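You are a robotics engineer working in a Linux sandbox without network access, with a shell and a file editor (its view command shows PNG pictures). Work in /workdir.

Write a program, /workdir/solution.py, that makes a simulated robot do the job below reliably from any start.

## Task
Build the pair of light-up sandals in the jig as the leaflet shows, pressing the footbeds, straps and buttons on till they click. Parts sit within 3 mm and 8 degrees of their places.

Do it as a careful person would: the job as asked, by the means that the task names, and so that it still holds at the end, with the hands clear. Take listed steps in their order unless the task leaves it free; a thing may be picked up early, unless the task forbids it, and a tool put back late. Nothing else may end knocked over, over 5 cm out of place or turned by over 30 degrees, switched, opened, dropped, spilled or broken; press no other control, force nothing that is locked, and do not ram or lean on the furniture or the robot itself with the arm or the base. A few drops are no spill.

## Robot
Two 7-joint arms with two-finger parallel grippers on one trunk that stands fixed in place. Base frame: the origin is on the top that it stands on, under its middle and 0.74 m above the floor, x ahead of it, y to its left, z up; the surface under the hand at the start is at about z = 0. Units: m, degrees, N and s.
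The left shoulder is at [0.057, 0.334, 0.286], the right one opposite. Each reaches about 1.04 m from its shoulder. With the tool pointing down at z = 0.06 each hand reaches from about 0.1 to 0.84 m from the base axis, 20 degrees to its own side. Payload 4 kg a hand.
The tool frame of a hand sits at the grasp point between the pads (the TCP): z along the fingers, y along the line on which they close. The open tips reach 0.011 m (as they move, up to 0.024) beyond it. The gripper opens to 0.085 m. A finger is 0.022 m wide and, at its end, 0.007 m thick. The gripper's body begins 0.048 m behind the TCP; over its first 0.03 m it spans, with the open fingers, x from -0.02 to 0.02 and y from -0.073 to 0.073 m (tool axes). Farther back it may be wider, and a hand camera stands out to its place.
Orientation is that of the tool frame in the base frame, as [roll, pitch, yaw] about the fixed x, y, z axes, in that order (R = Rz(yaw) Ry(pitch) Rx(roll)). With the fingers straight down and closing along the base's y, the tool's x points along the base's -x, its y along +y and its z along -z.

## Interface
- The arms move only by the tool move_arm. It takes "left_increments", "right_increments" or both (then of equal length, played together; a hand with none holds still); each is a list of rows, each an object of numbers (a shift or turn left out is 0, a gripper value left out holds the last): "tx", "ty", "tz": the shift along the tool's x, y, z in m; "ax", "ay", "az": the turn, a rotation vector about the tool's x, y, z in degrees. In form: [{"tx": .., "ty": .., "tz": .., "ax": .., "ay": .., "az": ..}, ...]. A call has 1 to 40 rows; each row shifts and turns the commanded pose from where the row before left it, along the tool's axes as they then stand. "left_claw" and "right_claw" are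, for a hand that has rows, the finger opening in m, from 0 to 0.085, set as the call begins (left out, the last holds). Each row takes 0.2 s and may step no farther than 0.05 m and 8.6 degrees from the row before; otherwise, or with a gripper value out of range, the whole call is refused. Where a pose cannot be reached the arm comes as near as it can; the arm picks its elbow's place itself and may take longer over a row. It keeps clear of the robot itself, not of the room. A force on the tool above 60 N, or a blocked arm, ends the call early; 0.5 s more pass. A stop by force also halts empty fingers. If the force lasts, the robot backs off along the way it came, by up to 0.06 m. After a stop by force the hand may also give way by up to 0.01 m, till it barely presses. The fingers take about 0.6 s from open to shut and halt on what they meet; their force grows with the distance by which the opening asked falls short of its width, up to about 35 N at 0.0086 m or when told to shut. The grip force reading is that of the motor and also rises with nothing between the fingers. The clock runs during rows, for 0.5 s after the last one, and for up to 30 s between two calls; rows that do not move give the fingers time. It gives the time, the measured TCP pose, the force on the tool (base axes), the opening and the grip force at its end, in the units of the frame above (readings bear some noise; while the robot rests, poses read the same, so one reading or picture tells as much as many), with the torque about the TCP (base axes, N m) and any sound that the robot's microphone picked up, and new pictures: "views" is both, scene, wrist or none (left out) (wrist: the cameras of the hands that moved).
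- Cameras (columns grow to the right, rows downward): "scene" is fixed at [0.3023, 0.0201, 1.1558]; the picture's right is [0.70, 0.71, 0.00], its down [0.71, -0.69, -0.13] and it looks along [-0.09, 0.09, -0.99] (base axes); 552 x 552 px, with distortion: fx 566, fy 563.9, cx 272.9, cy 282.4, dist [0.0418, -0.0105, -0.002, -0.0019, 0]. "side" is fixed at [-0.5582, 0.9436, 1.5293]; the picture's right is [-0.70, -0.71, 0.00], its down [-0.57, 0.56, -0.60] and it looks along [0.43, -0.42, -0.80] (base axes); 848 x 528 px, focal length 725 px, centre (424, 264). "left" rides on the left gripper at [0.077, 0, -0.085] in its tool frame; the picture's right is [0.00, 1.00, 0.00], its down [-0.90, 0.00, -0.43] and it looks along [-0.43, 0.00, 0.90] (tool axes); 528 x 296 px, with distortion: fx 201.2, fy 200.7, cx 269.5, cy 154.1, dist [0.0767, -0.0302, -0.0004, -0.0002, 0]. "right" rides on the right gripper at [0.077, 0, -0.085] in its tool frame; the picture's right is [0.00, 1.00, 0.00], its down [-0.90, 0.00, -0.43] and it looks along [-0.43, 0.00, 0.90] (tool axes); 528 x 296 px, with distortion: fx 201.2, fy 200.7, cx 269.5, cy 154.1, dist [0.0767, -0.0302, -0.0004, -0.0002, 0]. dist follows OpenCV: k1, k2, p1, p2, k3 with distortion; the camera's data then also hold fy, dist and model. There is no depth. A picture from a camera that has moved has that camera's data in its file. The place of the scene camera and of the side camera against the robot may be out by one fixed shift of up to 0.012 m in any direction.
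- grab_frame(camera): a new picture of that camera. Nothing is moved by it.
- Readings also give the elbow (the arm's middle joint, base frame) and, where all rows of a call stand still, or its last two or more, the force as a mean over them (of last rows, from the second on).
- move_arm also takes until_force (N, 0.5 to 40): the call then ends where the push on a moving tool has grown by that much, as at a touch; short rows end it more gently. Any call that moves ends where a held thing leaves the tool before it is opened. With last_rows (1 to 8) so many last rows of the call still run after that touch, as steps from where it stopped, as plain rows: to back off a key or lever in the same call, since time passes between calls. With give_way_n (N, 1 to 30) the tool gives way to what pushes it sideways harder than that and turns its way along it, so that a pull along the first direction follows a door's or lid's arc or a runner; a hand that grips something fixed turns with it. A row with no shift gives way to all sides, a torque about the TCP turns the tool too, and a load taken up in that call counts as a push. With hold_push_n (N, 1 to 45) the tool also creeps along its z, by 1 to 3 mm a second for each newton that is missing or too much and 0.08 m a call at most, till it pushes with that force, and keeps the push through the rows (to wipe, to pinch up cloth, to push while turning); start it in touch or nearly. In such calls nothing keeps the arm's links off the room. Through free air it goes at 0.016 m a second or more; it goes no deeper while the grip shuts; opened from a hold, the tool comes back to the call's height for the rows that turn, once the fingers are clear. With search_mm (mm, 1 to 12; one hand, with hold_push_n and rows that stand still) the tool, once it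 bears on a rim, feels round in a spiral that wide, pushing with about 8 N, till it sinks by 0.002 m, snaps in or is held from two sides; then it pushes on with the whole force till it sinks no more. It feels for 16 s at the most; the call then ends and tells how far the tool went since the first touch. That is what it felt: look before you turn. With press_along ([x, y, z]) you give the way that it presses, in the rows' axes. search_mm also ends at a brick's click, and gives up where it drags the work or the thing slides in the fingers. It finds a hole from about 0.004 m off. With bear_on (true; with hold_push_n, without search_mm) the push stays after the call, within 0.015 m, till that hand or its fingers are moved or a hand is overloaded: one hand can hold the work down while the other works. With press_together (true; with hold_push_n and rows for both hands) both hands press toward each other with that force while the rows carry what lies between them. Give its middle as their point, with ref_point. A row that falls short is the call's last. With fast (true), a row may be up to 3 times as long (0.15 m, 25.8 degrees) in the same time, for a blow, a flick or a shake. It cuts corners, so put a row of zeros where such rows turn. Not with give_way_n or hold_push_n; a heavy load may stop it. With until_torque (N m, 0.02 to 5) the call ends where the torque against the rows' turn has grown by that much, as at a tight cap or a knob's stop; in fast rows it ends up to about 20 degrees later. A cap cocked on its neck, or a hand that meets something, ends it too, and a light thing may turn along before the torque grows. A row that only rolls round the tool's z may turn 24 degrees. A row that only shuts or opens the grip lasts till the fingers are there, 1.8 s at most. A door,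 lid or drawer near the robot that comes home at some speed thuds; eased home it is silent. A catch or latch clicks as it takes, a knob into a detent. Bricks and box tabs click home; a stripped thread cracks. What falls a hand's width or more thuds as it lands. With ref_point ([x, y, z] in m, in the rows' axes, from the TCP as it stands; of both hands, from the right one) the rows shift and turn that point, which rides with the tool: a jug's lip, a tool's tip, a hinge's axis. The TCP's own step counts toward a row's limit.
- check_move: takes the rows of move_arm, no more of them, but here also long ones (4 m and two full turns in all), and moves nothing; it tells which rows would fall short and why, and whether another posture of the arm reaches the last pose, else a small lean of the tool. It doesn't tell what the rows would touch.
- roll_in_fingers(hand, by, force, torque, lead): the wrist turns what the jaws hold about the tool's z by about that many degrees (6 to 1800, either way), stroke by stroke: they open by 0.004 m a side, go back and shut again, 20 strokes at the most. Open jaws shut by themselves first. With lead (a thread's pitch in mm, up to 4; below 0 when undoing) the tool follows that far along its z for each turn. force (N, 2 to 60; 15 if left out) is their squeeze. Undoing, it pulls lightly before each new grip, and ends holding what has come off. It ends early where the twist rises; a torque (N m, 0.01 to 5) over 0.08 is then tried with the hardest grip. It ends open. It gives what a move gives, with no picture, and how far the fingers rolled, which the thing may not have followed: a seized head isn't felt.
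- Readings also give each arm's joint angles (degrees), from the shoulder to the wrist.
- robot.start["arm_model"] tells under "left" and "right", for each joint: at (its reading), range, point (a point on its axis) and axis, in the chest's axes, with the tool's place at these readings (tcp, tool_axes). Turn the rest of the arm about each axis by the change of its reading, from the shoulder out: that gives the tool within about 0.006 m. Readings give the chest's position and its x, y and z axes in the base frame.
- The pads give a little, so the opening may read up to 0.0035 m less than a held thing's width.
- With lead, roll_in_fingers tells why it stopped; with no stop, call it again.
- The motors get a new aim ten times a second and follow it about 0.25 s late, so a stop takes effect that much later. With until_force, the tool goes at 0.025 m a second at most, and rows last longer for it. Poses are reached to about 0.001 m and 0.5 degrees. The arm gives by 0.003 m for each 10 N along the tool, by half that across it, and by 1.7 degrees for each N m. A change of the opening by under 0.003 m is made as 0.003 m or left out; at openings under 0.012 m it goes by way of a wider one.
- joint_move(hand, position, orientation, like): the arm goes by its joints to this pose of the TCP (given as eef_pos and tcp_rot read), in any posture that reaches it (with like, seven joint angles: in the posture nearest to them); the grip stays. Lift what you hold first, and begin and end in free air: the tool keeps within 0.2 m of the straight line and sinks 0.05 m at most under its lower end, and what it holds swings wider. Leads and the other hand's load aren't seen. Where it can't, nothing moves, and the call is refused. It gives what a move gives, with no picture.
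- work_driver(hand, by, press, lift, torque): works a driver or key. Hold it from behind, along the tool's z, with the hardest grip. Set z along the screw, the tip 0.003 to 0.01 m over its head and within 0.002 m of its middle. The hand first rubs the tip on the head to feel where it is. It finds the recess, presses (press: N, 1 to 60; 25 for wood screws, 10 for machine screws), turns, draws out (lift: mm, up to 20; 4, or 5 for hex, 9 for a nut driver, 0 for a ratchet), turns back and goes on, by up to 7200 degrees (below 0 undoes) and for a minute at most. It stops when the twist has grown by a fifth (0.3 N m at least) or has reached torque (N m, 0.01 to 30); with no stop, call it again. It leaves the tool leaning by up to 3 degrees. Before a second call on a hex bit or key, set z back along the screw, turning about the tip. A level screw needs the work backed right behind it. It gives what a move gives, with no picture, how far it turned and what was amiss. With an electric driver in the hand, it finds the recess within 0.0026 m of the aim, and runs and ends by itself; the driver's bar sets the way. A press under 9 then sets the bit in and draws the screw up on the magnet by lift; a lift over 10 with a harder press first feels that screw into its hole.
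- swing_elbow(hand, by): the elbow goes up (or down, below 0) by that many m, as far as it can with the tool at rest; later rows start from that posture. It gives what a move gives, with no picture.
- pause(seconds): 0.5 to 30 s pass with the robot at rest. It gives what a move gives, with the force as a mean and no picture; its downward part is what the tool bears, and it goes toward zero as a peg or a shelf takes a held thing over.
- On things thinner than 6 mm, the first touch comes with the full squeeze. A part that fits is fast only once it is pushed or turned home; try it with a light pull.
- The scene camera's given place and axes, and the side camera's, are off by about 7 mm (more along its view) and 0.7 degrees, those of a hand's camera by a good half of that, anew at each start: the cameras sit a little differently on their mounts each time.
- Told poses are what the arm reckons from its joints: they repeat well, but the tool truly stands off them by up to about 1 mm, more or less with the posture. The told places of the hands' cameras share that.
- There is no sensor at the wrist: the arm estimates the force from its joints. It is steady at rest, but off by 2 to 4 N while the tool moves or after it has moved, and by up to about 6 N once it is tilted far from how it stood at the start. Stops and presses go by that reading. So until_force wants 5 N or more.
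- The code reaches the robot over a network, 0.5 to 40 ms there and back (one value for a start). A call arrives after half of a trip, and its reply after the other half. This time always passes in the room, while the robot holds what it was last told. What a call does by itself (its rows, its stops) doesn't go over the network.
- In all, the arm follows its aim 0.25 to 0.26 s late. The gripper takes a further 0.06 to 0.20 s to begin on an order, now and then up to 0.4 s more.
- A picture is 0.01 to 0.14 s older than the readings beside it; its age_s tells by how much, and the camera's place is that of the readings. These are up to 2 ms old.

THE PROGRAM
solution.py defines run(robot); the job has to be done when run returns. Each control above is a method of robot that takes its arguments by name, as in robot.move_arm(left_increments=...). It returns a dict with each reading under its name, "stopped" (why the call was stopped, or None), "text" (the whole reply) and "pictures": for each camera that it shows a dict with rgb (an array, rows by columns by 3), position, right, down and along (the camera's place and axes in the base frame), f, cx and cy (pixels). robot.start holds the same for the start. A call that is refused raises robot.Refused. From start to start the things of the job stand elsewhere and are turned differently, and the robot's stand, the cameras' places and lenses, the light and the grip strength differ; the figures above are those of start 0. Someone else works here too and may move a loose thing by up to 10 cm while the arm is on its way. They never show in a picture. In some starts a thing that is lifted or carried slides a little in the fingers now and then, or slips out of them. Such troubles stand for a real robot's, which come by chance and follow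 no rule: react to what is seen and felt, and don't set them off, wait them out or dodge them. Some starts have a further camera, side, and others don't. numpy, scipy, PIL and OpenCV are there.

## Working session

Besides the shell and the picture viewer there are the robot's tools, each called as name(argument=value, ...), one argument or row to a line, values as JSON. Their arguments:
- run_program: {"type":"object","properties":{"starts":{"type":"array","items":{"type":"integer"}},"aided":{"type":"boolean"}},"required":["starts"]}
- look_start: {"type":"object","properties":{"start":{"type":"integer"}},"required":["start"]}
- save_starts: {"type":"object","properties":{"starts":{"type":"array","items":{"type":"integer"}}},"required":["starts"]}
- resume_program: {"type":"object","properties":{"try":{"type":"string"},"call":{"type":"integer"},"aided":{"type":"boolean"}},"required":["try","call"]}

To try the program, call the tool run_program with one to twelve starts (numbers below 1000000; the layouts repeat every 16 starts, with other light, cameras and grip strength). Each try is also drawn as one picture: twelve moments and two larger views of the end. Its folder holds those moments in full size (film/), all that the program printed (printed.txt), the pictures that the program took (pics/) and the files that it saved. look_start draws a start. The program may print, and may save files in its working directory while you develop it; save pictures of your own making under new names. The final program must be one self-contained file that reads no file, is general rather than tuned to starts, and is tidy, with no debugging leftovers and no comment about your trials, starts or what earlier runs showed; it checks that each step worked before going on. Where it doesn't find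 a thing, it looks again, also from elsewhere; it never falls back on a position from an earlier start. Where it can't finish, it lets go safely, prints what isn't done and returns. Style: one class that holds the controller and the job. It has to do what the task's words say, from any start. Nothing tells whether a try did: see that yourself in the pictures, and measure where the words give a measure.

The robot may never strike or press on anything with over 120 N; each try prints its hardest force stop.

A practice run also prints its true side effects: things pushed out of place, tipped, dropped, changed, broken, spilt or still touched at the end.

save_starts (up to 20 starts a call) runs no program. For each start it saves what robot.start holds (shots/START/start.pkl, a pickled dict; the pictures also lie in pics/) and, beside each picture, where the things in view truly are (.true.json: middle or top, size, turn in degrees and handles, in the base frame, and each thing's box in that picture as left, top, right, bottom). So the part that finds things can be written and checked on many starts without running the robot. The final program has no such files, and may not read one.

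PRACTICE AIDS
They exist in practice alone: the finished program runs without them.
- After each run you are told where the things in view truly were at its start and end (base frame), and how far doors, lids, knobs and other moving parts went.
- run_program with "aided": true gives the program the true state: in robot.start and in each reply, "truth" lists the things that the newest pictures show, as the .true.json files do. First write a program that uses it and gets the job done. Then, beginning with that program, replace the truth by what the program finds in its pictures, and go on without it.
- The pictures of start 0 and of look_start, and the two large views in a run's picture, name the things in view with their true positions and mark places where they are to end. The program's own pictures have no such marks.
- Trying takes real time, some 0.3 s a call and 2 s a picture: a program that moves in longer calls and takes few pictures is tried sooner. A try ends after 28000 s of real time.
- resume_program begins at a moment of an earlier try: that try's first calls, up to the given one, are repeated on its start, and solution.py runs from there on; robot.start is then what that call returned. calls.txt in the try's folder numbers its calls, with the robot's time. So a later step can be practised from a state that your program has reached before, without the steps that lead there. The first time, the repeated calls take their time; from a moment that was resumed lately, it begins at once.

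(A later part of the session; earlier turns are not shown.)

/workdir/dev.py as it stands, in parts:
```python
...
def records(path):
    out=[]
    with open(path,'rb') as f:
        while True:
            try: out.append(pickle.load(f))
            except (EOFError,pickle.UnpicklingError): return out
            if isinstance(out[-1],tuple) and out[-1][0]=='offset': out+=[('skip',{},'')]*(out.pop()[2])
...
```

```bash
cd /workdir; cat src/6_pick.py src/7_place.py src/9_end.py
```

```text
    # ------------------------------------------------------------ planning a grip

    def obstacles(self, parts, around):
        """Points on the jig and on these parts within the gripper's span of a place."""
        dots = np.vstack([carry(pose, model["dots"]) for model, pose in [(self.jig_model, self.jig), *self.bodies(parts)]])
        return dots[length((dots - around)[:, :2]) < 0.15]

    @staticmethod
    def finger_room(tool, width, dots):
        """Least distance of these points from the gripper as it straddles something of this width."""
        half, tip = width / 2 + MARGIN, tip_reach(width)
        middle, deep, wide, end = np.array([(0, 0.011, half + 0.008, tip), (0, 0.009, half + 0.019, tip - 0.014),
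                                            (0, 0.02, half + 0.032, tip - 0.036), (0, 0.04, 0.073, -0.048),
                                            (0.078, 0.023, 0.025, -0.072)]).T
        x, y, z = carry(inv(tool), dots).T[..., None]
        return length(np.stack([abs(x - middle) - deep, abs(y) - wide, z - end], -1).clip(0)).min(initial=0.1)

    def holds(self, kind, pose, final, dots, yaws=None):
        """(cost, tool pose, width) for the ways to take hold of a part that leave room for the gripper."""
        for (point, width, along_x), yaw, lean in itertools.product(
                kind["grips"][:1] if final else kind["grips"][1:], yaws or range(0, 360, min(kind["period"], 180)),
                [0] if final else [0, 18, -18, 36, -36]):
            rot, options = down(yaw + 90 * along_x, lean), []
            corner = rot @ [-0.0063 * np.sign(lean), 0, tip_reach(width) - 0.0047]
            for offset in (0, 0.004, -0.004) if final else (0, 0.004, -0.004, 0.007, -0.007):
                tool = pose @ frame(point + 0.0047 * Z - corner + offset * unit(rot[:, 0] * [1, 1, 0]), rot)
                room = self.finger_room(tool, width, dots)
                if room > 0.001 and lean * offset <= 0:
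                    options.append((abs(lean) / 36 + 150 * abs(offset) + 2 * math.exp(-room / 0.004), tool, width))
            if options:
                yield min(options, key=lambda option: option[0])

    def seat(self, side, kind):
        """Where a part belongs."""
        sandal = self.sandals[side]
        if "stud" in kind:
            strap = sandal[kind["stud"]]
            return strap["pose"] @ frame((kind["seat"] - strap["kind"]["seat"]) * Z)
        if sandal:
            return sandal[side + " outsole"]["pose"] @ frame(kind["seat"])
        return self.jig @ frame(np.array([NEST_X[side], 0, NEST_FLOOR]) / 1000)

    def ways_in(self, side, kind, grip):
        """Paths of the tool down to the part's seat, for a part that lies so in the hand, and how crowded they are."""
        seat, support = self.seat(side, kind), self.sandals[side].get(kind.get("stud"))
        dots = self.obstacles([part for part in self.built() if part is not support], seat[:3, 3])
        tools = [twin @ inv(grip) for twin in twins(kind, seat)]
        rooms = [self.finger_room(raised(tool, kind["drop"]), kind["grips"][0][1], dots) for tool in tools]
        return [[raised(tool, LIFT - seat[2, 3]), tool] for tool in tools], 2 * np.exp(-np.array(rooms) / 0.004)

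    def onward_costs(self, side, kind, grips):
        """For each hand and each of these grips, the cost of taking the part to its seat."""
        paths, crowding = (np.concatenate(column) for column in zip(*(self.ways_in(side, kind, grip) for grip in grips)))
        return np.array([(self.rank(hand, paths, kind["grips"][0][1])[0] + crowding).reshape(len(grips), -1).min(1)
                         for hand in SIDES])

    def approach(self, side, part):
        """Bring a hand above the part, if possible in a grip in which it can fit it: (hand, grip, width, final)."""
        kind, pose = part["kind"], part["pose"]
        dots = self.obstacles([other for other in self.loose + self.built() if other is not part], pose[:3, 3])
        for final in (True, False):
            holds = list(self.holds(kind, pose, final, dots))
            if holds:
                costs, tools, widths = zip(*holds)
                grips = [inv(tool) @ pose for tool in tools]
                costs = np.array(costs) + (self.onward_costs(side, kind, grips) if final else 0)
                reached = self.reach(SIDES, [[raised(tool, LIFT), tool] for tool in tools], costs)
                if reached:
                    return reached[0], grips[reached[1]], widths[reached[1]], final
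        raise RuntimeError("no hand can get at it")

    # ------------------------------------------------------------ picking up and putting down

    def look_again(self, hand, part):
        """The part as a new picture shows it."""
        view, kind = self.look(hand), part["kind"]
        self.forget(part)
        self.take_stock(view)
        for other in self.loose:
            if other["kind"] is kind and length((other["pose"] - part["pose"])[:3, 3]) < 0.02:
                return other
        pose, quality = self.fit(view, kind["model"], part["pose"], (3, 3, 0, 0, 0, 5 * (kind["period"] > 30)))
        if quality < 0.6 or any(self.overlap(other, part) for other in self.loose):
            self.lose(part["pose"][:3, 3])
            raise RuntimeError("it isn't where it was")
        self.loose.append(dict(part, pose=pose))
        return self.loose[-1]

    def pick(self, side, part):
        """Take the part up; tells whether the grip is one in which it can be fitted."""
        kind = part["kind"]
        self.last_place = part["pose"][:3, 3]
        for _ in range(4):
            hand, grip, width, final = self.approach(side, part)
            if self.opening(hand) < OPEN - 0.004:
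                self.move(hand, claw=OPEN)
            part = self.look_again(hand, part)
            tool = min((pose @ inv(grip) for pose in twins(kind, part["pose"])),
                       key=lambda tool: length(twist(inv(self.aim[hand]) @ tool)[3:]))
            miss = twist(inv(self.aim[hand]) @ raised(tool, LIFT))
            dots = self.obstacles([other for other in self.loose + self.built() if other is not part], tool[:3, 3])
            if length(miss[:3]) < 0.008 and length(miss[3:]) < 0.2 and self.finger_room(tool, width, dots) > 0.0005:
                break
        else:
            raise RuntimeError("there is no room to take it")
        above = kind["model"]["dots"][:, 2].max() + 0.012
        self.straddle = width + 2 * MARGIN
        self.move(hand, raised(tool, above), rest=1, claw=self.straddle)
        pose, quality = self.fit(self.look(hand), kind["model"], tool @ grip, (2, 2, 0, 0, 0, 6 * (kind["period"] > 30)))
        if quality < 0.4:
            self.move(hand, raised(tool, LIFT), rest=1)
            part, pose = self.look_again(hand, part), tool @ grip
            if length((part["pose"] - pose)[:3, 3]) > 0.002:
                raise RuntimeError("it has moved")
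        part["pose"] = pose
        self.move(hand, raised(pose @ inv(grip), above))
        if self.move(hand, pose @ inv(grip), step=0.004, until_force=7):
            raise RuntimeError("the fingers came down on something")
        self.grasp(hand, width)
        self.forget(part)
        grip = nudge(twist(inv(self.tool(hand)) @ pose @ inv(grip)) * [1, 0, 1, 0, 1, 0]) @ grip
        share = min((self.opening(hand) + 0.0001 * self.reading[hand + "_finger_force"]) / width, 1)
        self.held = dict(hand=hand, kind=kind, grip=grip, width=width, model=squashed(kind["model"], grip, share))
        self.move(hand, raised(self.aim[hand], 0.01), step=0.004)
        self.move(hand, raised(self.aim[hand], LIFT - 0.01), rest=1)
        self.see_load(self.look(hand))
        return final

    def grasp(self, hand, width):
        self.move(hand, claw=width - 0.011, rest=3)
        if self.reading[hand + "_finger_force"] < 2.5 or self.opening(hand) > width + 0.003:
            raise RuntimeError("the fingers didn't close on it")

    def see_load(self, view):
        """Update how the part lies in the hand from this picture; gives how far it has shifted."""
        held, tool = self.held, view["tool"]
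        dots, before = held["model"]["dots"], tool @ held["grip"]
        spread = (0.7, 0.7, 0.1, 0.3, 0.5, 1) if np.ptp(dots) > 0.045 else (0.7, 0.03, 0.05, 0.03, 0.2, 0.03)
        pose, quality = self.fit(view, held["model"], before, spread, (4, 3, 2), tool @ frame(tip_reach(held["width"]) * Z))
        if quality < 0.3:
            return 0.0
        held["grip"], view["hiders"][1] = inv(tool) @ pose, (held["model"], pose)
        return length(carry(pose, dots) - carry(before, dots)).max()

    def let_go(self, hand):
        """Open the fingers a little and rise to the travelling height."""
        self.held = None
        self.move(hand, claw=max(self.straddle, self.opening(hand)), rest=2)
        self.move(hand, raised(self.aim[hand], 0.015), step=0.005)
        self.rise(hand)

    def rise(self, hand):
        centres, radii = self.balls(hand, self.joints(hand)[None], self.opening(hand))
        missing = LIFT - (centres[0, :, 2] - radii).min()
        if missing > 0.004:
            self.move(hand, raised(self.aim[hand], missing), rest=1)

    def free_poses(self, kind):
        """Poses on the bench at which a part of this kind would lie clear of everything, with their costs."""
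        tree = cKDTree(np.vstack([carry(pose, model["dots"])[:, :2] for model, pose in
                                  [(self.jig_model, self.jig), *self.bodies(self.loose + self.built())]]))
        dots = kind["model"]["dots"][::len(kind["model"]["dots"]) // 60 + 1]
        for cell, unseen in zip(self.cells, self.unseen):
            place = carry(self.jig, cell) * [1, 1, 0]
            if abs(cell[1]) < 0.25 and abs(cell[0]) < 0.55 and abs(cell[:2]).max() > 0.12:
                spans = [length((place - arm["shoulder"])[:2]) for arm in self.arms.values()]
                for yaw in range(0, 360, 45):
                    points = carry(frame(place, yaw=yaw), dots)
                    room = min(tree.query(points[:, :2])[0].min(), self.room_gap(points).min())
                    if room > 0.015:
                        awkward = sum(max(0.3 - span, span - 0.62, 0) for span in spans)
                        yield 10 * awkward + unseen + 2 * math.exp(-room / 0.02), frame(place, yaw=yaw)

    def set_aside(self, side):
        """Put the held part down on a free spot from which one of the hands can take it to its seat."""
        hand, kind, grip, width = (self.held[key] for key in ("hand", "kind", "grip", "width"))
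        for _ in range(4):
            spots = sorted(self.free_poses(kind), key=lambda spot: spot[0] + self.random.uniform(0, 0.5))[:80]
            paths, costs, regrips = [], [], []
            for cost, pose in spots:
                dots = self.obstacles(self.loose + self.built(), pose[:3, 3])
                holds = list(self.holds(kind, pose, True, dots, (0, 180)))
                if len(holds) == 2 and self.finger_room(pose @ inv(grip), width, dots) > 0.006:
                    paths.append([raised(pose @ inv(grip), LIFT), pose @ inv(grip)])
                    costs.append(cost + holds[0][0])
                    regrips += [[raised(tool, LIFT), tool] for _, tool, _ in holds]
            if not paths:
                continue
            onward = self.onward_costs(side, kind, [inv(tool) @ paths[0][1] @ grip for _, tool in regrips[:2]])
            again = np.array([self.rank(other, regrips, OPEN)[0].reshape(-1, 2) for other in SIDES]) + onward[:, None]
            reached = self.reach([hand], paths, costs + again.min((0, 2)).clip(0, 20))
            if reached:
                tool = paths[reached[1]][1]
                self.take_stock(self.look(hand))
                dots = self.obstacles(self.loose, tool[:3, 3])
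                gap = cKDTree(carry(tool @ grip, kind["model"]["dots"])[:, :2]).query(dots[:, :2])[0].min(initial=1)
                if gap > 0.008 and self.finger_room(tool, width, dots) > 0.003:
                    self.move(hand, raised(tool, 0.012))
                    self.move(hand, raised(tool, -0.004), step=0.002, until_force=5)
                    self.last_place = (tool @ grip)[:3, 3]
                    self.loose.append(dict(kind=kind, pose=tool @ grip, worth=1.0))
                    return self.let_go(hand)
        raise RuntimeError("there is no free spot for it")

    # ------------------------------------------------------------ fitting a part

    def see_support(self, view, side, kind):
        """Update the poses of the jig and all in it from what the part goes into or onto, or from its neighbour."""
        side = side if self.sandals[side] else self.other(side)
        sandal = self.sandals[side]
        support = sandal.get(kind.get("stud", side + " outsole"))
        model, before = (support["kind"]["model"], support["pose"]) if support else (self.jig_model, self.jig)
        if support and kind["family"] != "brown" and "stud" not in kind:
            model = outsole_shape(side, min(len(sandal) - bool(self.held), 3))
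        pose, quality = self.fit(view, model, before, (1.5, 1.5, 0.1, 0.03, 0.03, 1), (4, 3, 2),
                                 others=self.bodies([part for part in self.built() if part is not support]))
        if quality < 0.3:
            raise RuntimeError("its seat isn't where it should be")
        self.jig = pose @ inv(before) @ self.jig
        for part in self.built():
            part["pose"] = pose @ inv(before) @ part["pose"]

    def align(self, side, hand, kind):
        """Look at the part and its seat; gives the pose of the tool at which the part would sit in it."""
        view = self.look(hand)
        if self.see_load(view) > 0.0025:
            raise RuntimeError("it has slid in the fingers")
        self.see_support(view, side, kind)
        return min((seat @ inv(self.held["grip"]) for seat in twins(kind, self.seat(side, kind))),
                   key=lambda tool: length(twist(inv(self.aim[hand]) @ tool)[3:]))

    def enter(self, hand, kind, home):
        """Lower the part over its seat, at one spot after the other, till it goes past the rim."""
        for x, y in [(0, 0), *circle(0.0009, 6)[[0, 3, 1, 4, 2, 5]], *circle(0.0018, 12)]:
            spot = home @ frame([x, y, 0])
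            self.move(hand, raised(spot, kind["entry"] + 0.0034))
            if self.sink(hand, raised(spot, kind["entry"] - 0.003)):
                return
            self.move(hand, raised(self.aim[hand], 0.004))
        raise RuntimeError("it doesn't go into its seat")

    def press(self, hand, kind, home):
        bottom = home[2, 3] + kind["drop"] - (30 if kind["click"] else 0 if kind["drop"] else 6) / STIFFNESS
        self.move(hand, raised(self.aim[hand], bottom - self.aim[hand][2, 3]), step=0.002, rest=1)
        self.move(hand, raised(self.aim[hand], max(self.lag(hand) - 0.0005, 0)), step=0.004)

    def place(self, side):
        hand, kind = self.held["hand"], self.held["kind"]
        paths, crowding = self.ways_in(side, kind, self.held["grip"])
        if not self.reach([hand], paths, crowding):
            raise RuntimeError("the hand can't get to its seat")
        home = self.align(side, hand, kind)
        self.move(hand, raised(home, kind["entry"] + 0.008), rest=1)
        home = self.align(side, hand, kind)
        self.enter(hand, kind, home)
        self.press(hand, kind, home)
        self.let_go(hand)
        self.inspect(side, hand, kind)

    def inspect(self, side, hand, kind):
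        """Count the part as fitted if a new picture shows it in its seat."""
        view = self.look(hand)
        view["hiders"].append((kind["model"], self.seat(side, kind)))
        self.see_support(view, side, kind)
        seat = self.seat(side, kind)
        pose, quality = self.fit(view, kind["model"], seat, (1.5, 1.5, 0.1, 0.03, 0.03, 3 * (kind["period"] > 30)),
                                 others=self.bodies(self.built()))
        self.sandals[side][kind["name"]] = dict(kind=kind, pose=pose)

    # ------------------------------------------------------------ the job

    def install(self, side, kind, count):
        """Bring one of `count` like parts to its seat, beginning again from wherever it lies after a mishap."""
        self.last_place = carry(self.jig, X * (-0.4 if side == "left" else 0.4))
        for _ in range(12):
            try:
                if self.held:
                    self.set_aside(side)
                part = self.find(kind, count)
                if part is None:
                    return False
                if self.pick(side, part):
                    self.place(side)
                    return True
            except RuntimeError as trouble:
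                self.note(f"{kind['name']} for the {side} sandal: {trouble}")
                self.rise(self.active) if self.held else self.let_go(self.active)
        return False

    def todo(self):
        return [(side, step.format(side)) for step in STEPS for side in SIDES
                if step.format(side) not in self.sandals[side]]

    def prepare(self):
        """Find the jig and learn how both cameras sit; tells whether that worked."""
        if not self.find_jig():
            return False
        self.park("right")
        return all(self.calibrate(hand) for hand in SIDES)

    def build(self):
        if self.prepare():
            for side, name in self.todo():
                if not self.install(side, self.kinds[name], sum(name == other for _, other in self.todo())):
                    break
        if self.active:
            self.park(self.active)
        left = [f"{name} of the {side} sandal" for side, name in self.todo()]
        self.note("not done: " + ", ".join(left) if left else "both sandals are built")


def run(robot):
    Cobbler(robot).build()
```

```bash
cd /workdir; cat dev.py so.py fv.py rect.py build.py; ls runs
```

```text
"""Recording wrapper and replay robot (development only)."""
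import pickle, sys, traceback, numpy as np
np.set_printoptions(precision=2,suppress=True,linewidth=220)
class Recorder:
    def __init__(s,robot,start=None):
        s._r=robot; s.start=start or robot.start; s.Refused=robot.Refused; s._f=open('log.pkl','wb'); pickle.dump(('start',{},start or robot.start),s._f); s.n=0
    def __getattr__(s,name):
        def call(**kw):
            s.n+=1
            try: out=getattr(s._r,name)(**kw)
            except s.Refused as e:
                pickle.dump((name,kw,str(e)),s._f); s._f.flush(); print('refused',s.n,str(e)[:60]); raise
            pickle.dump((name,kw,out),s._f); s._f.flush(); return out
        return call
def records(path):
    out=[]
    with open(path,'rb') as f:
        while True:
            try: out.append(pickle.load(f))
            except (EOFError,pickle.UnpicklingError): return out
            if isinstance(out[-1],tuple) and out[-1][0]=='offset': out+=[('skip',{},'')]*(out.pop()[2])
class End(BaseException): pass
class Replay:
    class Refused(Exception): pass
        s.log=records(path); s.start=s.log[0][2]; s.n=0
    def __getattr__(s,name):
        def call(**kw):
            s.n+=1
            if s.n>=len(s.log) or s.log[s.n][0]!=name: raise End(f'call {s.n}: {name}')
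            out=s.log[s.n][2]
            if isinstance(out,str): raise s.Refused(out)
            return out
        return call
import types, cv2
def views(path,mounts=None):
    """Cobbler and {call number: view} of a recorded run."""
    import main
    L=records(path); c=main.Cobbler(types.SimpleNamespace(start=L[0][2])); V={}
    if mounts: c.mount.update(mounts)
    for i,(n,kw,out) in enumerate(L):
        if isinstance(out,str): continue
        if 'left_eef_pos' in out: c.reading=out
        if n=='grab_frame': V[i]=c.as_view(kw['camera'],out['pictures'][kw['camera']])
    return c,V,L
def overlay(c,v,things,centre=None,half=(264,148),scale=2,others=(),cam=None,colors=[(0,255,0),(255,0,255),(255,255,0),(0,255,255)]):
    from main import inv,carry
    cam=v['camera'] if cam is None else cam
    ctr=np.array([264,148.]) if centre is None else c.pixels(v,carry(inv(cam),np.array(centre,float))); half=np.broadcast_to(half,2)
    M=np.array([[scale,0,(half[0]-ctr[0])*scale],[0,scale,(half[1]-ctr[1])*scale]])
    im=cv2.warpAffine(v['rgb'],M,(int(2*half[0]*scale),int(2*half[1]*scale)),flags=cv2.INTER_CUBIC).clip(0,255).astype(np.uint8)
    for k,(m,P) in enumerate(things):
        p=c.outline(v,m,inv(cam)@P,[(a,inv(cam)@b) for a,b in others if a is not m])[0]; at=c.pixels(v,carry(inv(cam)@P,p))
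        for a in at@M[:,:2].T+M[:,2]: cv2.circle(im,tuple(np.round(a*16).astype(int).tolist()),12,colors[k%len(colors)],-1,cv2.LINE_AA,4)
    return im

def traced(base):
    """Subclass that writes what it does into out.txt and its fits into fits.pkl."""
    import main, time
    from main import twist, inv, heading, length
    class T(base):
        def __init__(s,robot):
            s.out=open('out.txt','w'); s.fits=open('fits.pkl','wb'); s.t0=time.time(); s.depth=0; s.ctx=[]
            base.__init__(s,robot)
        def w(s,*a):
            print(f"{s.robot.n:4d} {s.reading['time']:6.1f} r{time.time()-s.t0:4.0f}",'  '*len(s.ctx),*a,file=s.out,flush=True)
        def note(s,*a):
            s.w('NOTE',*a)
            if a[0]!='fitted:': base.note(s,f'#{s.robot.n}',*a)
        def fit(s,view,model,pose,spread,*a,**k):
            P,q=base.fit(s,view,model,pose,spread,*a,**k)
            who=sys._getframe(1).f_code.co_name
            if not who.startswith('recognise'):
                d=twist(inv(pose)@P); s.w('fit',who,'q%.2f'%q,'d',d[:3]*1e3,np.degrees(d[3:]),'at',P[:3,3]*1e3,'%.1f'%heading(P))
                pickle.dump(dict(n=s.robot.n,who=who,view={k_:v for k_,v in view.items() if k_!='rgb'},model=model,before=pose,pose=P,q=q,others=k.get('others',())),s.fits); s.fits.flush()
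            return P,q
        def play(s,hand,poses,claw=None,**how):
            try: return base.play(s,hand,poses,claw,**how)
            finally:
                r=s.reading; who=[f.name for f in traceback.extract_stack()[-4:-1] if f.name not in('move','play')][-1]
                extra={k:v for k,v in r.items() if not k.startswith(('left','right','chest')) and k not in('text','time','pictures','truth') and v}
                s.w(who,hand[0],'z%.1f'%(s.tool(hand)[2,3]*1e3),'err',(s.tool(hand)-s.aim[hand])[:3,3]*1e3,'F',r[hand+'_contact_force'],'w%.1f'%(r[hand+'_gripper_width']*1e3),'g',r[hand+'_finger_force'],extra or '')
    def wrapm(name,show):
        def f(s,*a,**k):
            s.w('>',name,show(s,*a)); s.ctx.append(name)
            try: return getattr(super(T,s),name)(*a,**k)
            finally: s.ctx.pop()
        setattr(T,name,f)
    def snap(s,side,kind,c):
        pack=lambda p:dict(p,kind=p['kind']['name'])
        st={k:getattr(s,k) for k in STATE}; st.update(loose=[pack(p) for p in s.loose],sandals={a:{n:pack(p) for n,p in d.items()} for a,d in s.sandals.items()})
        pickle.dump(st,open(f'state_{s.robot.n}.pkl','wb'))
        return f"==== {side} {kind['name']}"
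    wrapm('install',snap)
    wrapm('pick',lambda s,side,p:f"{p['pose'][:2,3]*1e3} {heading(p['pose']):.0f} worth {p['worth']:.2f}")
    wrapm('place',lambda s,*a:'')
    wrapm('set_aside',lambda s,*a:'')
    wrapm('search',lambda s,*a:'')
    wrapm('enter',lambda s,h,k,home:f"home z {home[2,3]*1e3:.1f}")
    wrapm('travel',lambda s,h,t,q:f"{h} {t[:3,3]*1e3} yaw {heading(t):.0f} lean {np.degrees(np.arccos(-t[2,2].clip(-1,1))):.0f}")
    return T

STATE='reading aim resting mount jig unseen active straddle arms random last_place'.split()
def resumed(cls,robot,run,n):
    """cls in the state that it had at call n of that run."""
    import glob
    d=glob.glob(f'/workdir/runs/{run}*')[0]; r=Recorder(robot,pickle.load(open(d+'/log.pkl','rb'))[2]); r.n=n
    pickle.dump(('offset',{},n),r._f)
    c=cls(r); st=pickle.load(open(f'{d}/state_{n}.pkl','rb')); un=lambda p:dict(p,kind=c.kinds[p['kind']])
    c.__dict__.update(st); c.loose=[un(p) for p in c.loose]; c.sandals={a:{k:un(p) for k,p in x.items()} for a,x in c.sandals.items()}
    c.prepare=lambda:True
    return c
"""so.py run from to [regex] : compact log"""
import sys,glob,re
run=glob.glob(f'/workdir/runs/{sys.argv[1]}*')[0]; a,b=int(sys.argv[2]),int(sys.argv[3])
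for l in open(run+'/out.txt'):
    n=int(l[:4])
    if a<=n<=b and (len(sys.argv)<5 or re.search(sys.argv[4],l)):
        t=re.sub(r'\s+',' ',l[18:]).replace('[ ','[').replace(' ]',']').strip()
        print(n,t[:170])
"""fv.py run call [call...] : overlays of the fits made at these calls"""
import sys,glob,pickle,cv2,types,numpy as np,dev,tools,main
from main import *
run=glob.glob(f'runs/{sys.argv[1]}*')[0]; F=dev.records(run+'/fits.pkl'); c=Cobbler.__new__(Cobbler); ims=[]
opts=[a for a in sys.argv[2:] if '=' in a]; o=dict(a.split('=') for a in opts)
L=dev.records(run+'/log.pkl')
for n in [int(a) for a in sys.argv[2:] if '=' not in a]:
    fs=[f for f in F if f['n']==n]; rgb=L[n][2]['pictures'][L[n][1]['camera']]['rgb'].astype(np.float32)
    if not fs: ims.append(cv2.resize(rgb.astype(np.uint8),None,fx=1.5,fy=1.5)); continue
    v=dict(fs[0]['view'],rgb=rgb); sc=float(o.get('s',1.5)); half=(396/sc,222/sc)
    things=[] if 'raw' in o else [(f['model'],f['pose']) for f in fs]
    im=dev.overlay(c,v,things,centre=None if sc==1.5 else fs[int(o.get('c',0))*(len(fs)>1)]['pose'][:3,3],half=half,scale=sc,others=[*v['hiders'],*fs[-1]['others']])
    cv2.putText(im,f"{n} "+' '.join(f"{f['who']} {f['q']:.2f}" for f in fs),(5,15),0,0.5,(255,255,0)); ims.append(im[:444,:792])
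tools.save('a',tools.grid(ims,min(2,len(ims))))
"""rect.py run z half res call.. : top-down rectified crops in the fitted part's frame (mm grid ticks)"""
import sys,glob,cv2,numpy as np,dev,tools
from main import *
run=glob.glob(f'runs/{sys.argv[1]}*')[0]; F=dev.records(run+'/fits.pkl'); L=dev.records(run+'/log.pkl'); c=Cobbler.__new__(Cobbler); ims=[]
z,half,res=map(float,sys.argv[2:5])
for n in map(int,sys.argv[5:]):
    f=[f for f in F if f['n']==n][0]; rgb=L[n][2]['pictures'][L[n][1]['camera']]['rgb']
    a=np.arange(-half,half,res); G=np.stack([*np.meshgrid(a,-a),np.full((len(a),len(a)),z)],-1)/1000
    im=cv2.remap(rgb,np.float32(c.project(f['view'],carry(f['pose'],G))),None,cv2.INTER_CUBIC)
    im=(255*(im/255)**0.6).astype(np.uint8)
    for x in np.arange(-half,half,5):
        for y in np.arange(-half,half,5): cv2.circle(im,(int((x+half)/res),int((y+half)/res)),1,(255,0,0),-1)
    ims.append(im)
tools.save('a',tools.grid(ims,min(4,len(ims))))
import glob
open('/workdir/main.py','w').write(''.join(open(f).read() for f in sorted(glob.glob('/workdir/src/*.py'))).rstrip()+'\n')
002_start5
003_start0
004_start0
005_start0
006_start0
007_start0
007_start13
007_start15
007_start2
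007_start3
007_start4
007_start6
007_start9
008_start4
009_start4
010_start4
011_start4
012_start4
013_start4
014_start4
```

resume_program(
  try="runs/014_start4",
  call=322,
)

```text
start 4: the program ran to its end; ended at 1202 s after 800 calls; force stops 0; side effects: as heel l is still touched; picture: runs/015_start4/film.png
truly, at the start (base frame, m): left outsole middle [0.277, 0.146, 0.009], turned -105.0 degrees; light module middle [0.233, 0.487, 0.004], turned -132.0 degrees; arch shank middle [0.166, 0.462, 0.004], turned -95.0 degrees; ball cushion middle [0.412, 0.001, 0.004], turned -57.0 degrees; right outsole middle [0.241, -0.221, 0.009], turned -95.0 degrees; arch shank middle [0.221, -0.426, 0.004], turned -102.0 degrees; ball cushion middle [0.345, -0.54, 0.004], turned 91.0 degrees; left footbed middle [0.296, -0.331, 0.005], turned -93.0 degrees; toe strap middle [0.24, 0.349, 0.025], turned -49.0 degrees; flower button middle [0.475, 0.289, 0.005], turned 29.0 degrees; instep strap middle [0.079, 0.248, 0.03], turned 173.0 degrees; round button middle [0.418, 0.263, 0.005], turned -20.0 degrees; heel strap middle [0.346, 0.454, 0.023], turned 127.0 degrees; right footbed middle [0.251, 0.258, 0.005], turned -90.0 degrees; toe strap middle [0.44, -0.464, 0.025], turned -35.0 degrees; flower button middle [0.418, -0.114, 0.005], turned -41.0 degrees
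truly, at the end (base frame, m): left outsole middle [0.276, 0.023, 0.019], turned -90.0 degrees; light module middle [0.22, 0.023, 0.019], turned -91.0 degrees; arch shank middle [0.265, 0.022, 0.019], turned -90.0 degrees; ball cushion middle [0.317, 0.023, 0.019], turned -58.0 degrees; right outsole middle [0.277, -0.083, 0.019], turned -90.0 degrees; arch shank middle [0.266, -0.083, 0.019], turned -90.0 degrees; ball cushion middle [0.318, -0.083, 0.019], turned 180.0 degrees; left footbed middle [0.276, 0.023, 0.029], turned -90.0 degrees; toe strap middle [0.315, 0.022, 0.044], turned -90.0 degrees; flower button middle [0.475, 0.289, 0.005], turned 29.0 degrees; instep strap middle [0.273, 0.023, 0.051], turned 91.0 degrees; round button middle [0.418, 0.263, 0.005], turned -20.0 degrees; heel strap middle [0.346, 0.453, 0.133], turned 127.0 degrees; right footbed middle [0.277, -0.083, 0.029], turned -90.0 degrees; toe strap middle [0.316, -0.083, 0.044], turned 90.0 degrees; flower button middle [0.418, -0.114, 0.005], turned -41.0 degrees
ere; nothing moved
refused 629 it found no way there; nothing moved
refused 630 it found no way there; nothing moved
refused 631 it found no way there; nothing moved
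refused 632 it found no way there; nothing moved
refused 633 it found no way there; nothing moved
refused 634 it found no way there; nothing moved
refused 635 it found no way there; nothing moved
refused 636 it found no way there; nothing moved
refused 637 it found no way there; nothing moved
refused 638 it found no way there; nothing moved
refused 639 it found no way there; nothing moved
refused 640 it found no way there; nothing moved
refused 641 it found no way there; nothing moved
refused 642 it found no way there; nothing moved
refused 643 it found no way there; nothing moved
refused 644 it found no way there; nothing moved
refused 645 it found no way there; nothing moved
refused 646 it found no way there; nothing moved
refused 647 it found no way there; nothing moved
refused 648 it found no way there; nothing moved
refused 649 it found no way there; nothing moved
refused 650 it found no way there; nothing moved
refused 651 it found no way there; nothing moved
refused 653 it found no way there; nothing moved
refused 654 it found no way there; nothing moved
refused 655 it found no way there; nothing moved
[622 s] #655 ball cushion for the right sandal: there is no free spot for it
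refused 656 it found no way there; nothing moved
refused 657 it found no way there; nothing moved
refused 658 it found no way there; nothing moved
refused 659 it found no way there; nothing moved
refused 660 it found no way there; nothing moved
refused 661 it found no way there; nothing moved
refused 662 it found no way there; nothing moved
refused 663 it found no way there; nothing moved
refused 664 it found no way there; nothing moved
refused 665 it found no way there; nothing moved
refused 666 it found no way there; nothing moved
refused 667 it found no way there; nothing moved
refused 668 it found no way there; nothing moved
refused 669 it found no way there; nothing moved
refused 670 it found no way there; nothing moved
refused 671 it found no way there; nothing moved
refused 672 it found no way there; nothing moved
refused 673 it found no way there; nothing moved
refused 674 it found no way there; nothing moved
refused 675 it found no way there; nothing moved
refused 1120 it found no way there; nothing moved
refused 1121 it found no way there; nothing moved
refused 1122 it found no way there; nothing moved
```

```bash
cd /workdir; python3 so.py 015 322 360 | head -60; grep -n "NOTE\|====" runs/015_start4/out.txt; head -c 1500 runs/015_start4/printed.txt
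```

```text
322 > install ==== right ball cushion
322 > pick [345.7 -540.08] -0 worth 0.60
322 > travel right [345.7 -540.08 137.04] yaw -150 lean 0
322 > travel left [304.5 444.21 450.] yaw -155 lean 0
325 pick r z136.8 err [0.6 -0.22 -0.24] F [-0.2, 1.3, 2.2] w85.1 g 0.0
327 pick r z47.6 err [-0. -0.22 -0.04] F [-2.1, -0.2, 0.9] w39.7 g 0.1
328 fit pick q0.67 d [-0.07 -0.03 -0.] [-0. 0. 0.] at [345.03 -540.21 -0.] 0.0
329 pick r z47.8 err [0.17 -0.29 0.16] F [-2.2, -0.2, 0.8] w39.7 g 0.1
330 pick r z26.7 err [0.47 -0.19 -0.34] F [-0.2, 1.6, 0.3] w39.7 g 0.0
331 grasp r z26.7 err [0.47 -0.09 -0.34] F [-0.1, 1.5, 0.5] w33.3 g 7.1
332 grasp r z26.8 err [0.47 -0.19 -0.24] F [0.1, 1.5, 0.7] w32.8 g 18.1
333 grasp r z26.8 err [0.47 -0.19 -0.24] F [0.0, 1.5, 0.5] w32.8 g 32.7
334 pick r z36.9 err [0.07 -0.09 -0.14] F [0.8, 0.6, 0.2] w32.8 g 32.6
335 pick r z136.9 err [0.37 -0.09 -0.14] F [-0.4, 1.7, -0.1] w32.8 g 33.0
336 fit see_load q0.46 d [1.03 0.59 -0.03] [-0.16 0.28 0.] at [346.13 -539.82 110.07] 0.1
336 > place
336 > travel right [318.46 -84.34 136.83] yaw -90 lean 0
341 > travel right [318.97 -84.2 136.83] yaw -60 lean 0
344 > travel right [319.34 -83.83 136.83] yaw -30 lean 0
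347 > travel right [317.94 -84.21 136.83] yaw -120 lean 0
351 > travel right [319.48 -83.31 136.83] yaw 0 lean 0
354 NOTE ball cushion for the right sandal: the hand can't get to its seat
354 > set_aside
354 > travel right [366.96 178.98 136.83] yaw -60 lean 0
357 > travel right [396.95 148.97 136.83] yaw -60 lean 0
360 > travel right [366.95 148.99 136.83] yaw -60 lean 0
1: 322  516.4 r   0  > install ==== right ball cushion
22: 354  542.9 r  23    NOTE ball cushion for the right sandal: the hand can't get to its seat
44: 414  542.9 r  57    NOTE ball cushion for the right sandal: there is no free spot for it
66: 474  542.9 r  93    NOTE ball cushion for the right sandal: there is no free spot for it
88: 534  542.9 r 134    NOTE ball cushion for the right sandal: there is no free spot for it
110: 594  542.9 r 172    NOTE ball cushion for the right sandal: there is no free spot for it
132: 655  622.1 r 213    NOTE ball cushion for the right sandal: there is no free spot for it
179: 711  672.2 r 264  > install ==== left left footbed
260: 786  791.9 r 380  > install ==== right right footbed
311: 831  851.0 r 443  > install ==== left toe strap
365: 879  908.2 r 506  > install ==== right toe strap
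466: 974 1002.6 r 626  > install ==== left instep strap
547:1050 1097.7 r 731  > install ==== right instep strap
608:1105 1158.9 r 813  > install ==== left heel strap
625:1122 1201.9 r 836    NOTE heel strap for the left sandal: the hand can't get to its seat
refused 338 it found no way there; nothing moved
refused 340 it found no way there; nothing moved
refused 341 it found no way there; nothing moved
refused 342 it found no way there; nothing moved
refused 343 it found no way there; nothing moved
refused 344 it found no way there; nothing moved
refused 345 it found no way there; nothing moved
refused 346 it found no way there; nothing moved
refused 347 it found no way there; nothing moved
refused 348 it found no way there; nothing moved
refused 350 it found no way there; nothing moved
refused 351 it found no way there; nothing moved
refused 352 it found no way there; nothing moved
refused 353 it found no way there; nothing moved
refused 354 it found no way there; nothing moved
[543 s] #354 ball cushion for the right sandal: the hand can't get to its seat
refused 355 it found no way there; nothing moved
refused 356 it found no way there; nothing moved
refused 357 it found no way there; nothing moved
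refused 358 it found no way there; nothing moved
refused 359 it found no way there; nothing moved
refused 360 it found no way there; nothing moved
refused 361 it found no way there; nothing moved
refused 362 it found no way there; nothing moved
refused 363 it found no way there; nothing moved
refused 364 it found no way there; nothing moved
refused 365 it found no way there; nothing moved
refused 366 it found no way there; nothing moved
refused 367 it found no way there; nothing moved
refused 368 it found no way there; nothing moved
```

View /workdir/runs/015_start4/film.png

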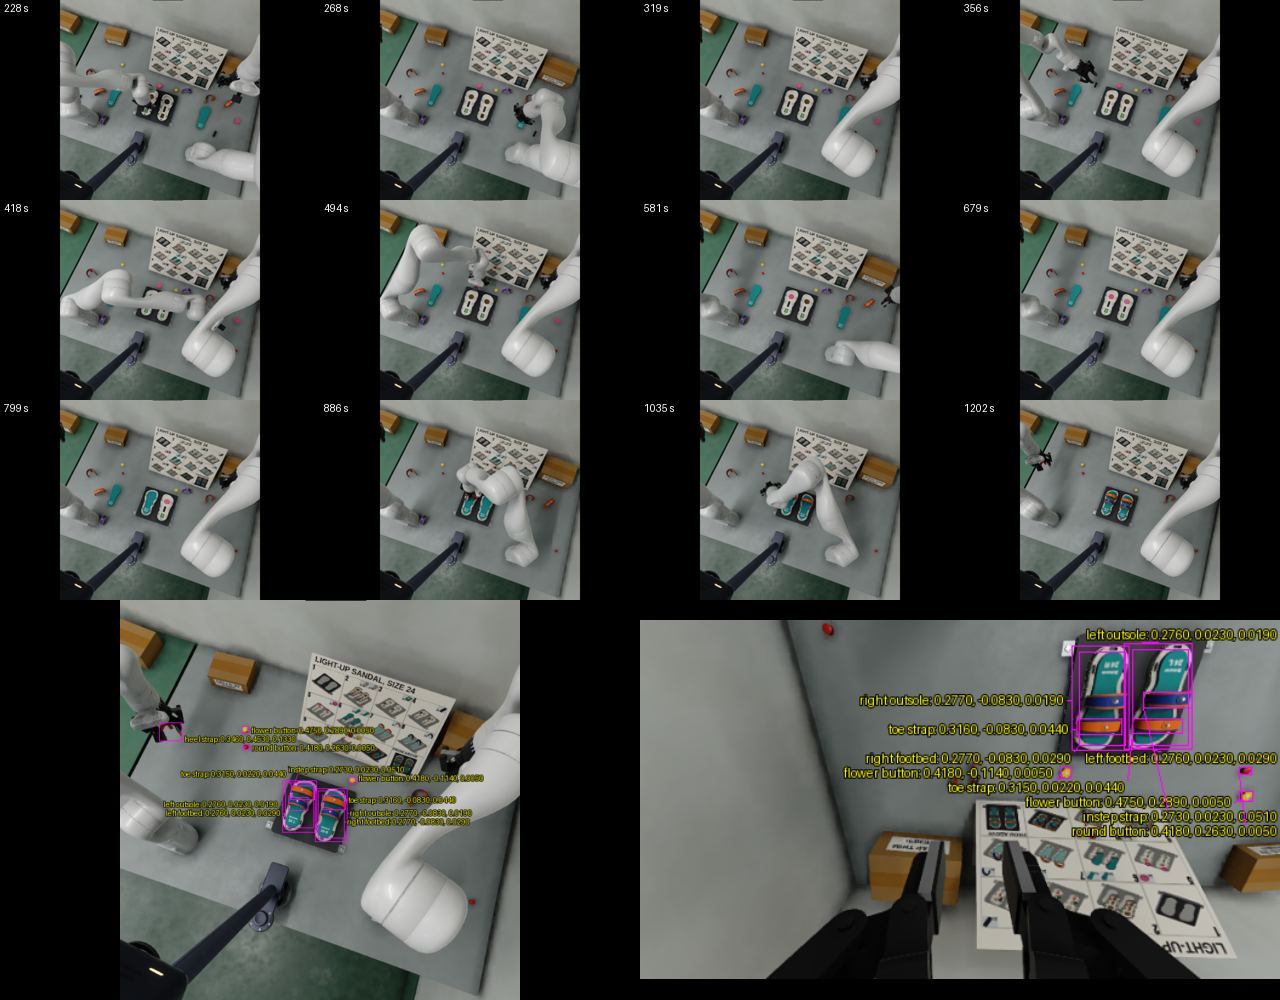

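```bash
cd /workdir; cat > t7.py <<'EOF'
import sys,glob,types,numpy as np,dev,main
from main import *
from scipy.spatial.transform import Rotation as R
for run in sys.argv[1:]:
    d=glob.glob(f'runs/{run}*')[0]; L=dev.records(d+'/log.pkl'); last=L[0][2]; shown=0; prev=None
    for i,(n,kw,out) in enumerate(L):
        if n=='joint_move':
            h=kw['hand']; bad=isinstance(out,str)
            if bad:
                key=tuple(last[h+'_joint angles'])
                shown=shown+1 if key==prev else 0; prev=key
                if shown<3: print(run,i,h[0],'REF from',np.array(last[h+'_joint angles']).round(0),np.array(last[h+'_eef_pos'])*1e3,'to',np.round(kw['like']),(np.array(kw['position'])*1e3).round(0))
            elif i>0 and isinstance(L[i-1][2],str) or (i+1<len(L) and isinstance(L[i+1][2],str)):
                print(run,i,h[0],'ok  from',np.array(last[h+'_joint angles']).round(0),'like',np.round(kw['like']),'got',np.array(out[h+'_joint angles']).round(0),(np.array(kw['position'])*1e3).round(0))
        if isinstance(out,dict) and 'left_eef_pos' in out: last=out
EOF
python3 t7.py 014 015; python3 -c "
import dev
L=dev.records('runs/015_start4/log.pkl'); print(L[0][2]['arm_model']['right']['range']); print({o for n,k,o in L if isinstance(o,str)})"
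```

```text
014 135 l ok  from [  1.  25. -42.  86.  17.  76. 136.] like [  83.   14.   72.  103.   -3.   71. -114.] got [  81.   14.   70.  103.   -3.   71. -114.] [399. 231. 293.]
014 337 r REF from [ 114.  -23.  147.  119.   18.   43. -129.] [ 345.3 -539.8  137.5] to [  79.   -1.   73.  118.    9.   42. -131.] [ 451. -315.  269.]
014 338 r REF from [ 114.  -23.  147.  119.   18.   43. -129.] [ 345.3 -539.8  137.5] to [  79.   -1.   73.  118.    9.   43. -116.] [ 451. -316.  269.]
014 339 r REF from [ 114.  -23.  147.  119.   18.   43. -129.] [ 345.3 -539.8  137.5] to [  91.   -1.   89.  119.    1.   43. -137.] [ 441. -308.  260.]
015 323 l ok  from [  1.  25. -42.  86.  17.  76. 136.] like [ 50. -15.  55.  87.  13. 102. 162.] got [ 49. -15.  54.  87.  12. 102. 162.] [305. 444. 450.]
015 337 r ok  from [ 114.  -23.  146.  119.   18.   43. -129.] like [ 106.  -15.  130.  121.   22.   43. -134.] got [ 104.  -16.  127.  121.   23.   43. -135.] [ 373. -517.  187.]
015 338 r REF from [ 104.  -16.  127.  121.   23.   43. -135.] [ 372.9 -517.7  186.7] to [  43.   20.    0.  118.   -0.   42. -133.] [318. -84. 137.]
015 339 r ok  from [ 104.  -16.  127.  121.   23.   43. -135.] like [  98.  -20.  114.  123.   21.   46. -124.] got [  98.  -20.  114.  123.   22.   46. -125.] [ 371. -463.  181.]
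015 340 r REF from [  98.  -20.  114.  123.   22.   46. -125.] [ 371.2 -462.9  181.5] to [  43.   20.    0.  118.   -0.   42. -133.] [318. -84. 137.]
015 341 r REF from [  98.  -20.  114.  123.   22.   46. -125.] [ 371.2 -462.9  181.5] to [  62.    5.   37.  119.    8.   44. -123.] [ 406. -200.  234.]
015 342 r REF from [  98.  -20.  114.  123.   22.   46. -125.] [ 371.2 -462.9  181.5] to [  43.   20.   -0.  118.   -0.   42. -102.] [319. -84. 137.]
015 349 r ok  from [  98.  -20.  114.  123.   22.   46. -125.] like [  94.  -16.  110.  119.   23.   44. -119.] got [  94.  -16.  110.  119.   23.   44. -119.] [ 412. -495.  221.]
015 350 r REF from [  94.  -16.  110.  119.   23.   44. -119.] [ 411.9 -495.3  221.2] to [  67.   22.   31.  119.  -16.   43. -146.] [318. -84. 137.]
015 351 r REF from [  94.  -16.  110.  119.   23.   44. -119.] [ 411.9 -495.3  221.2] to [  81.   12.   51.  121.  -11.   40. -142.] [ 366. -114.  198.]
015 352 r REF from [  94.  -16.  110.  119.   23.   44. -119.] [ 411.9 -495.3  221.2] to [ 43.  21.   0. 117.  -0.  42. -43.] [319. -83. 137.]
015 652 r ok  from [  94.  -16.  110.  119.   23.   44. -119.] like [  92.  -15.   91.  117.   21.   45. -113.] got [  93.  -14.   93.  117.   19.   45. -111.] [ 452. -383.  262.]
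015 653 r REF from [  93.  -14.   93.  117.   19.   45. -111.] [ 452.5 -383.   261.8] to [ 60.  42.   0.  77.  -0.  61. -74.] [337. 150. 137.]
015 654 r REF from [  93.  -14.   93.  117.   19.   45. -111.] [ 452.5 -383.   261.8] to [ 68.  28.  33.  89.   3.  56. -87.] [490. -26. 248.]
015 655 r REF from [  93.  -14.   93.  117.   19.   45. -111.] [ 452.5 -383.   261.8] to [ 79.  11.  48.  95.  11.  52. -90.] [508. -96. 364.]
015 676 r ok  from [  93.  -14.   93.  117.   19.   45. -111.] like [  71.    7.   55.   96.    6.   49. -115.] got [  70.    6.   53.   96.    6.   50. -116.] [ 546. -197.  386.]
015 1120 l REF from [110. -17. 128. 126.  20.  45. 147.] [338.7 447.9 157. ] to [ 62.  17.   0. 118.   0.  45. -62.] [222.  23. 157.]
015 1121 l REF from [110. -17. 128. 126.  20.  45. 147.] [338.7 447.9 157. ] to [ 74.   5.  18. 127.   4.  41. -42.] [253.  78. 193.]
015 1122 l REF from [110. -17. 128. 126.  20.  45. 147.] [338.7 447.9 157. ] to [ 73.   7.  29. 118.   5.  47.  -0.] [331.  92. 222.]
[[-175.0, 175.0], [-126.0, 126.0], [-175.0, 175.0], [2.0, 145.0], [-175.0, 175.0], [-117.0, 117.0], [-175.0, 175.0]]
{'', 'it found no way there; nothing moved'}
```

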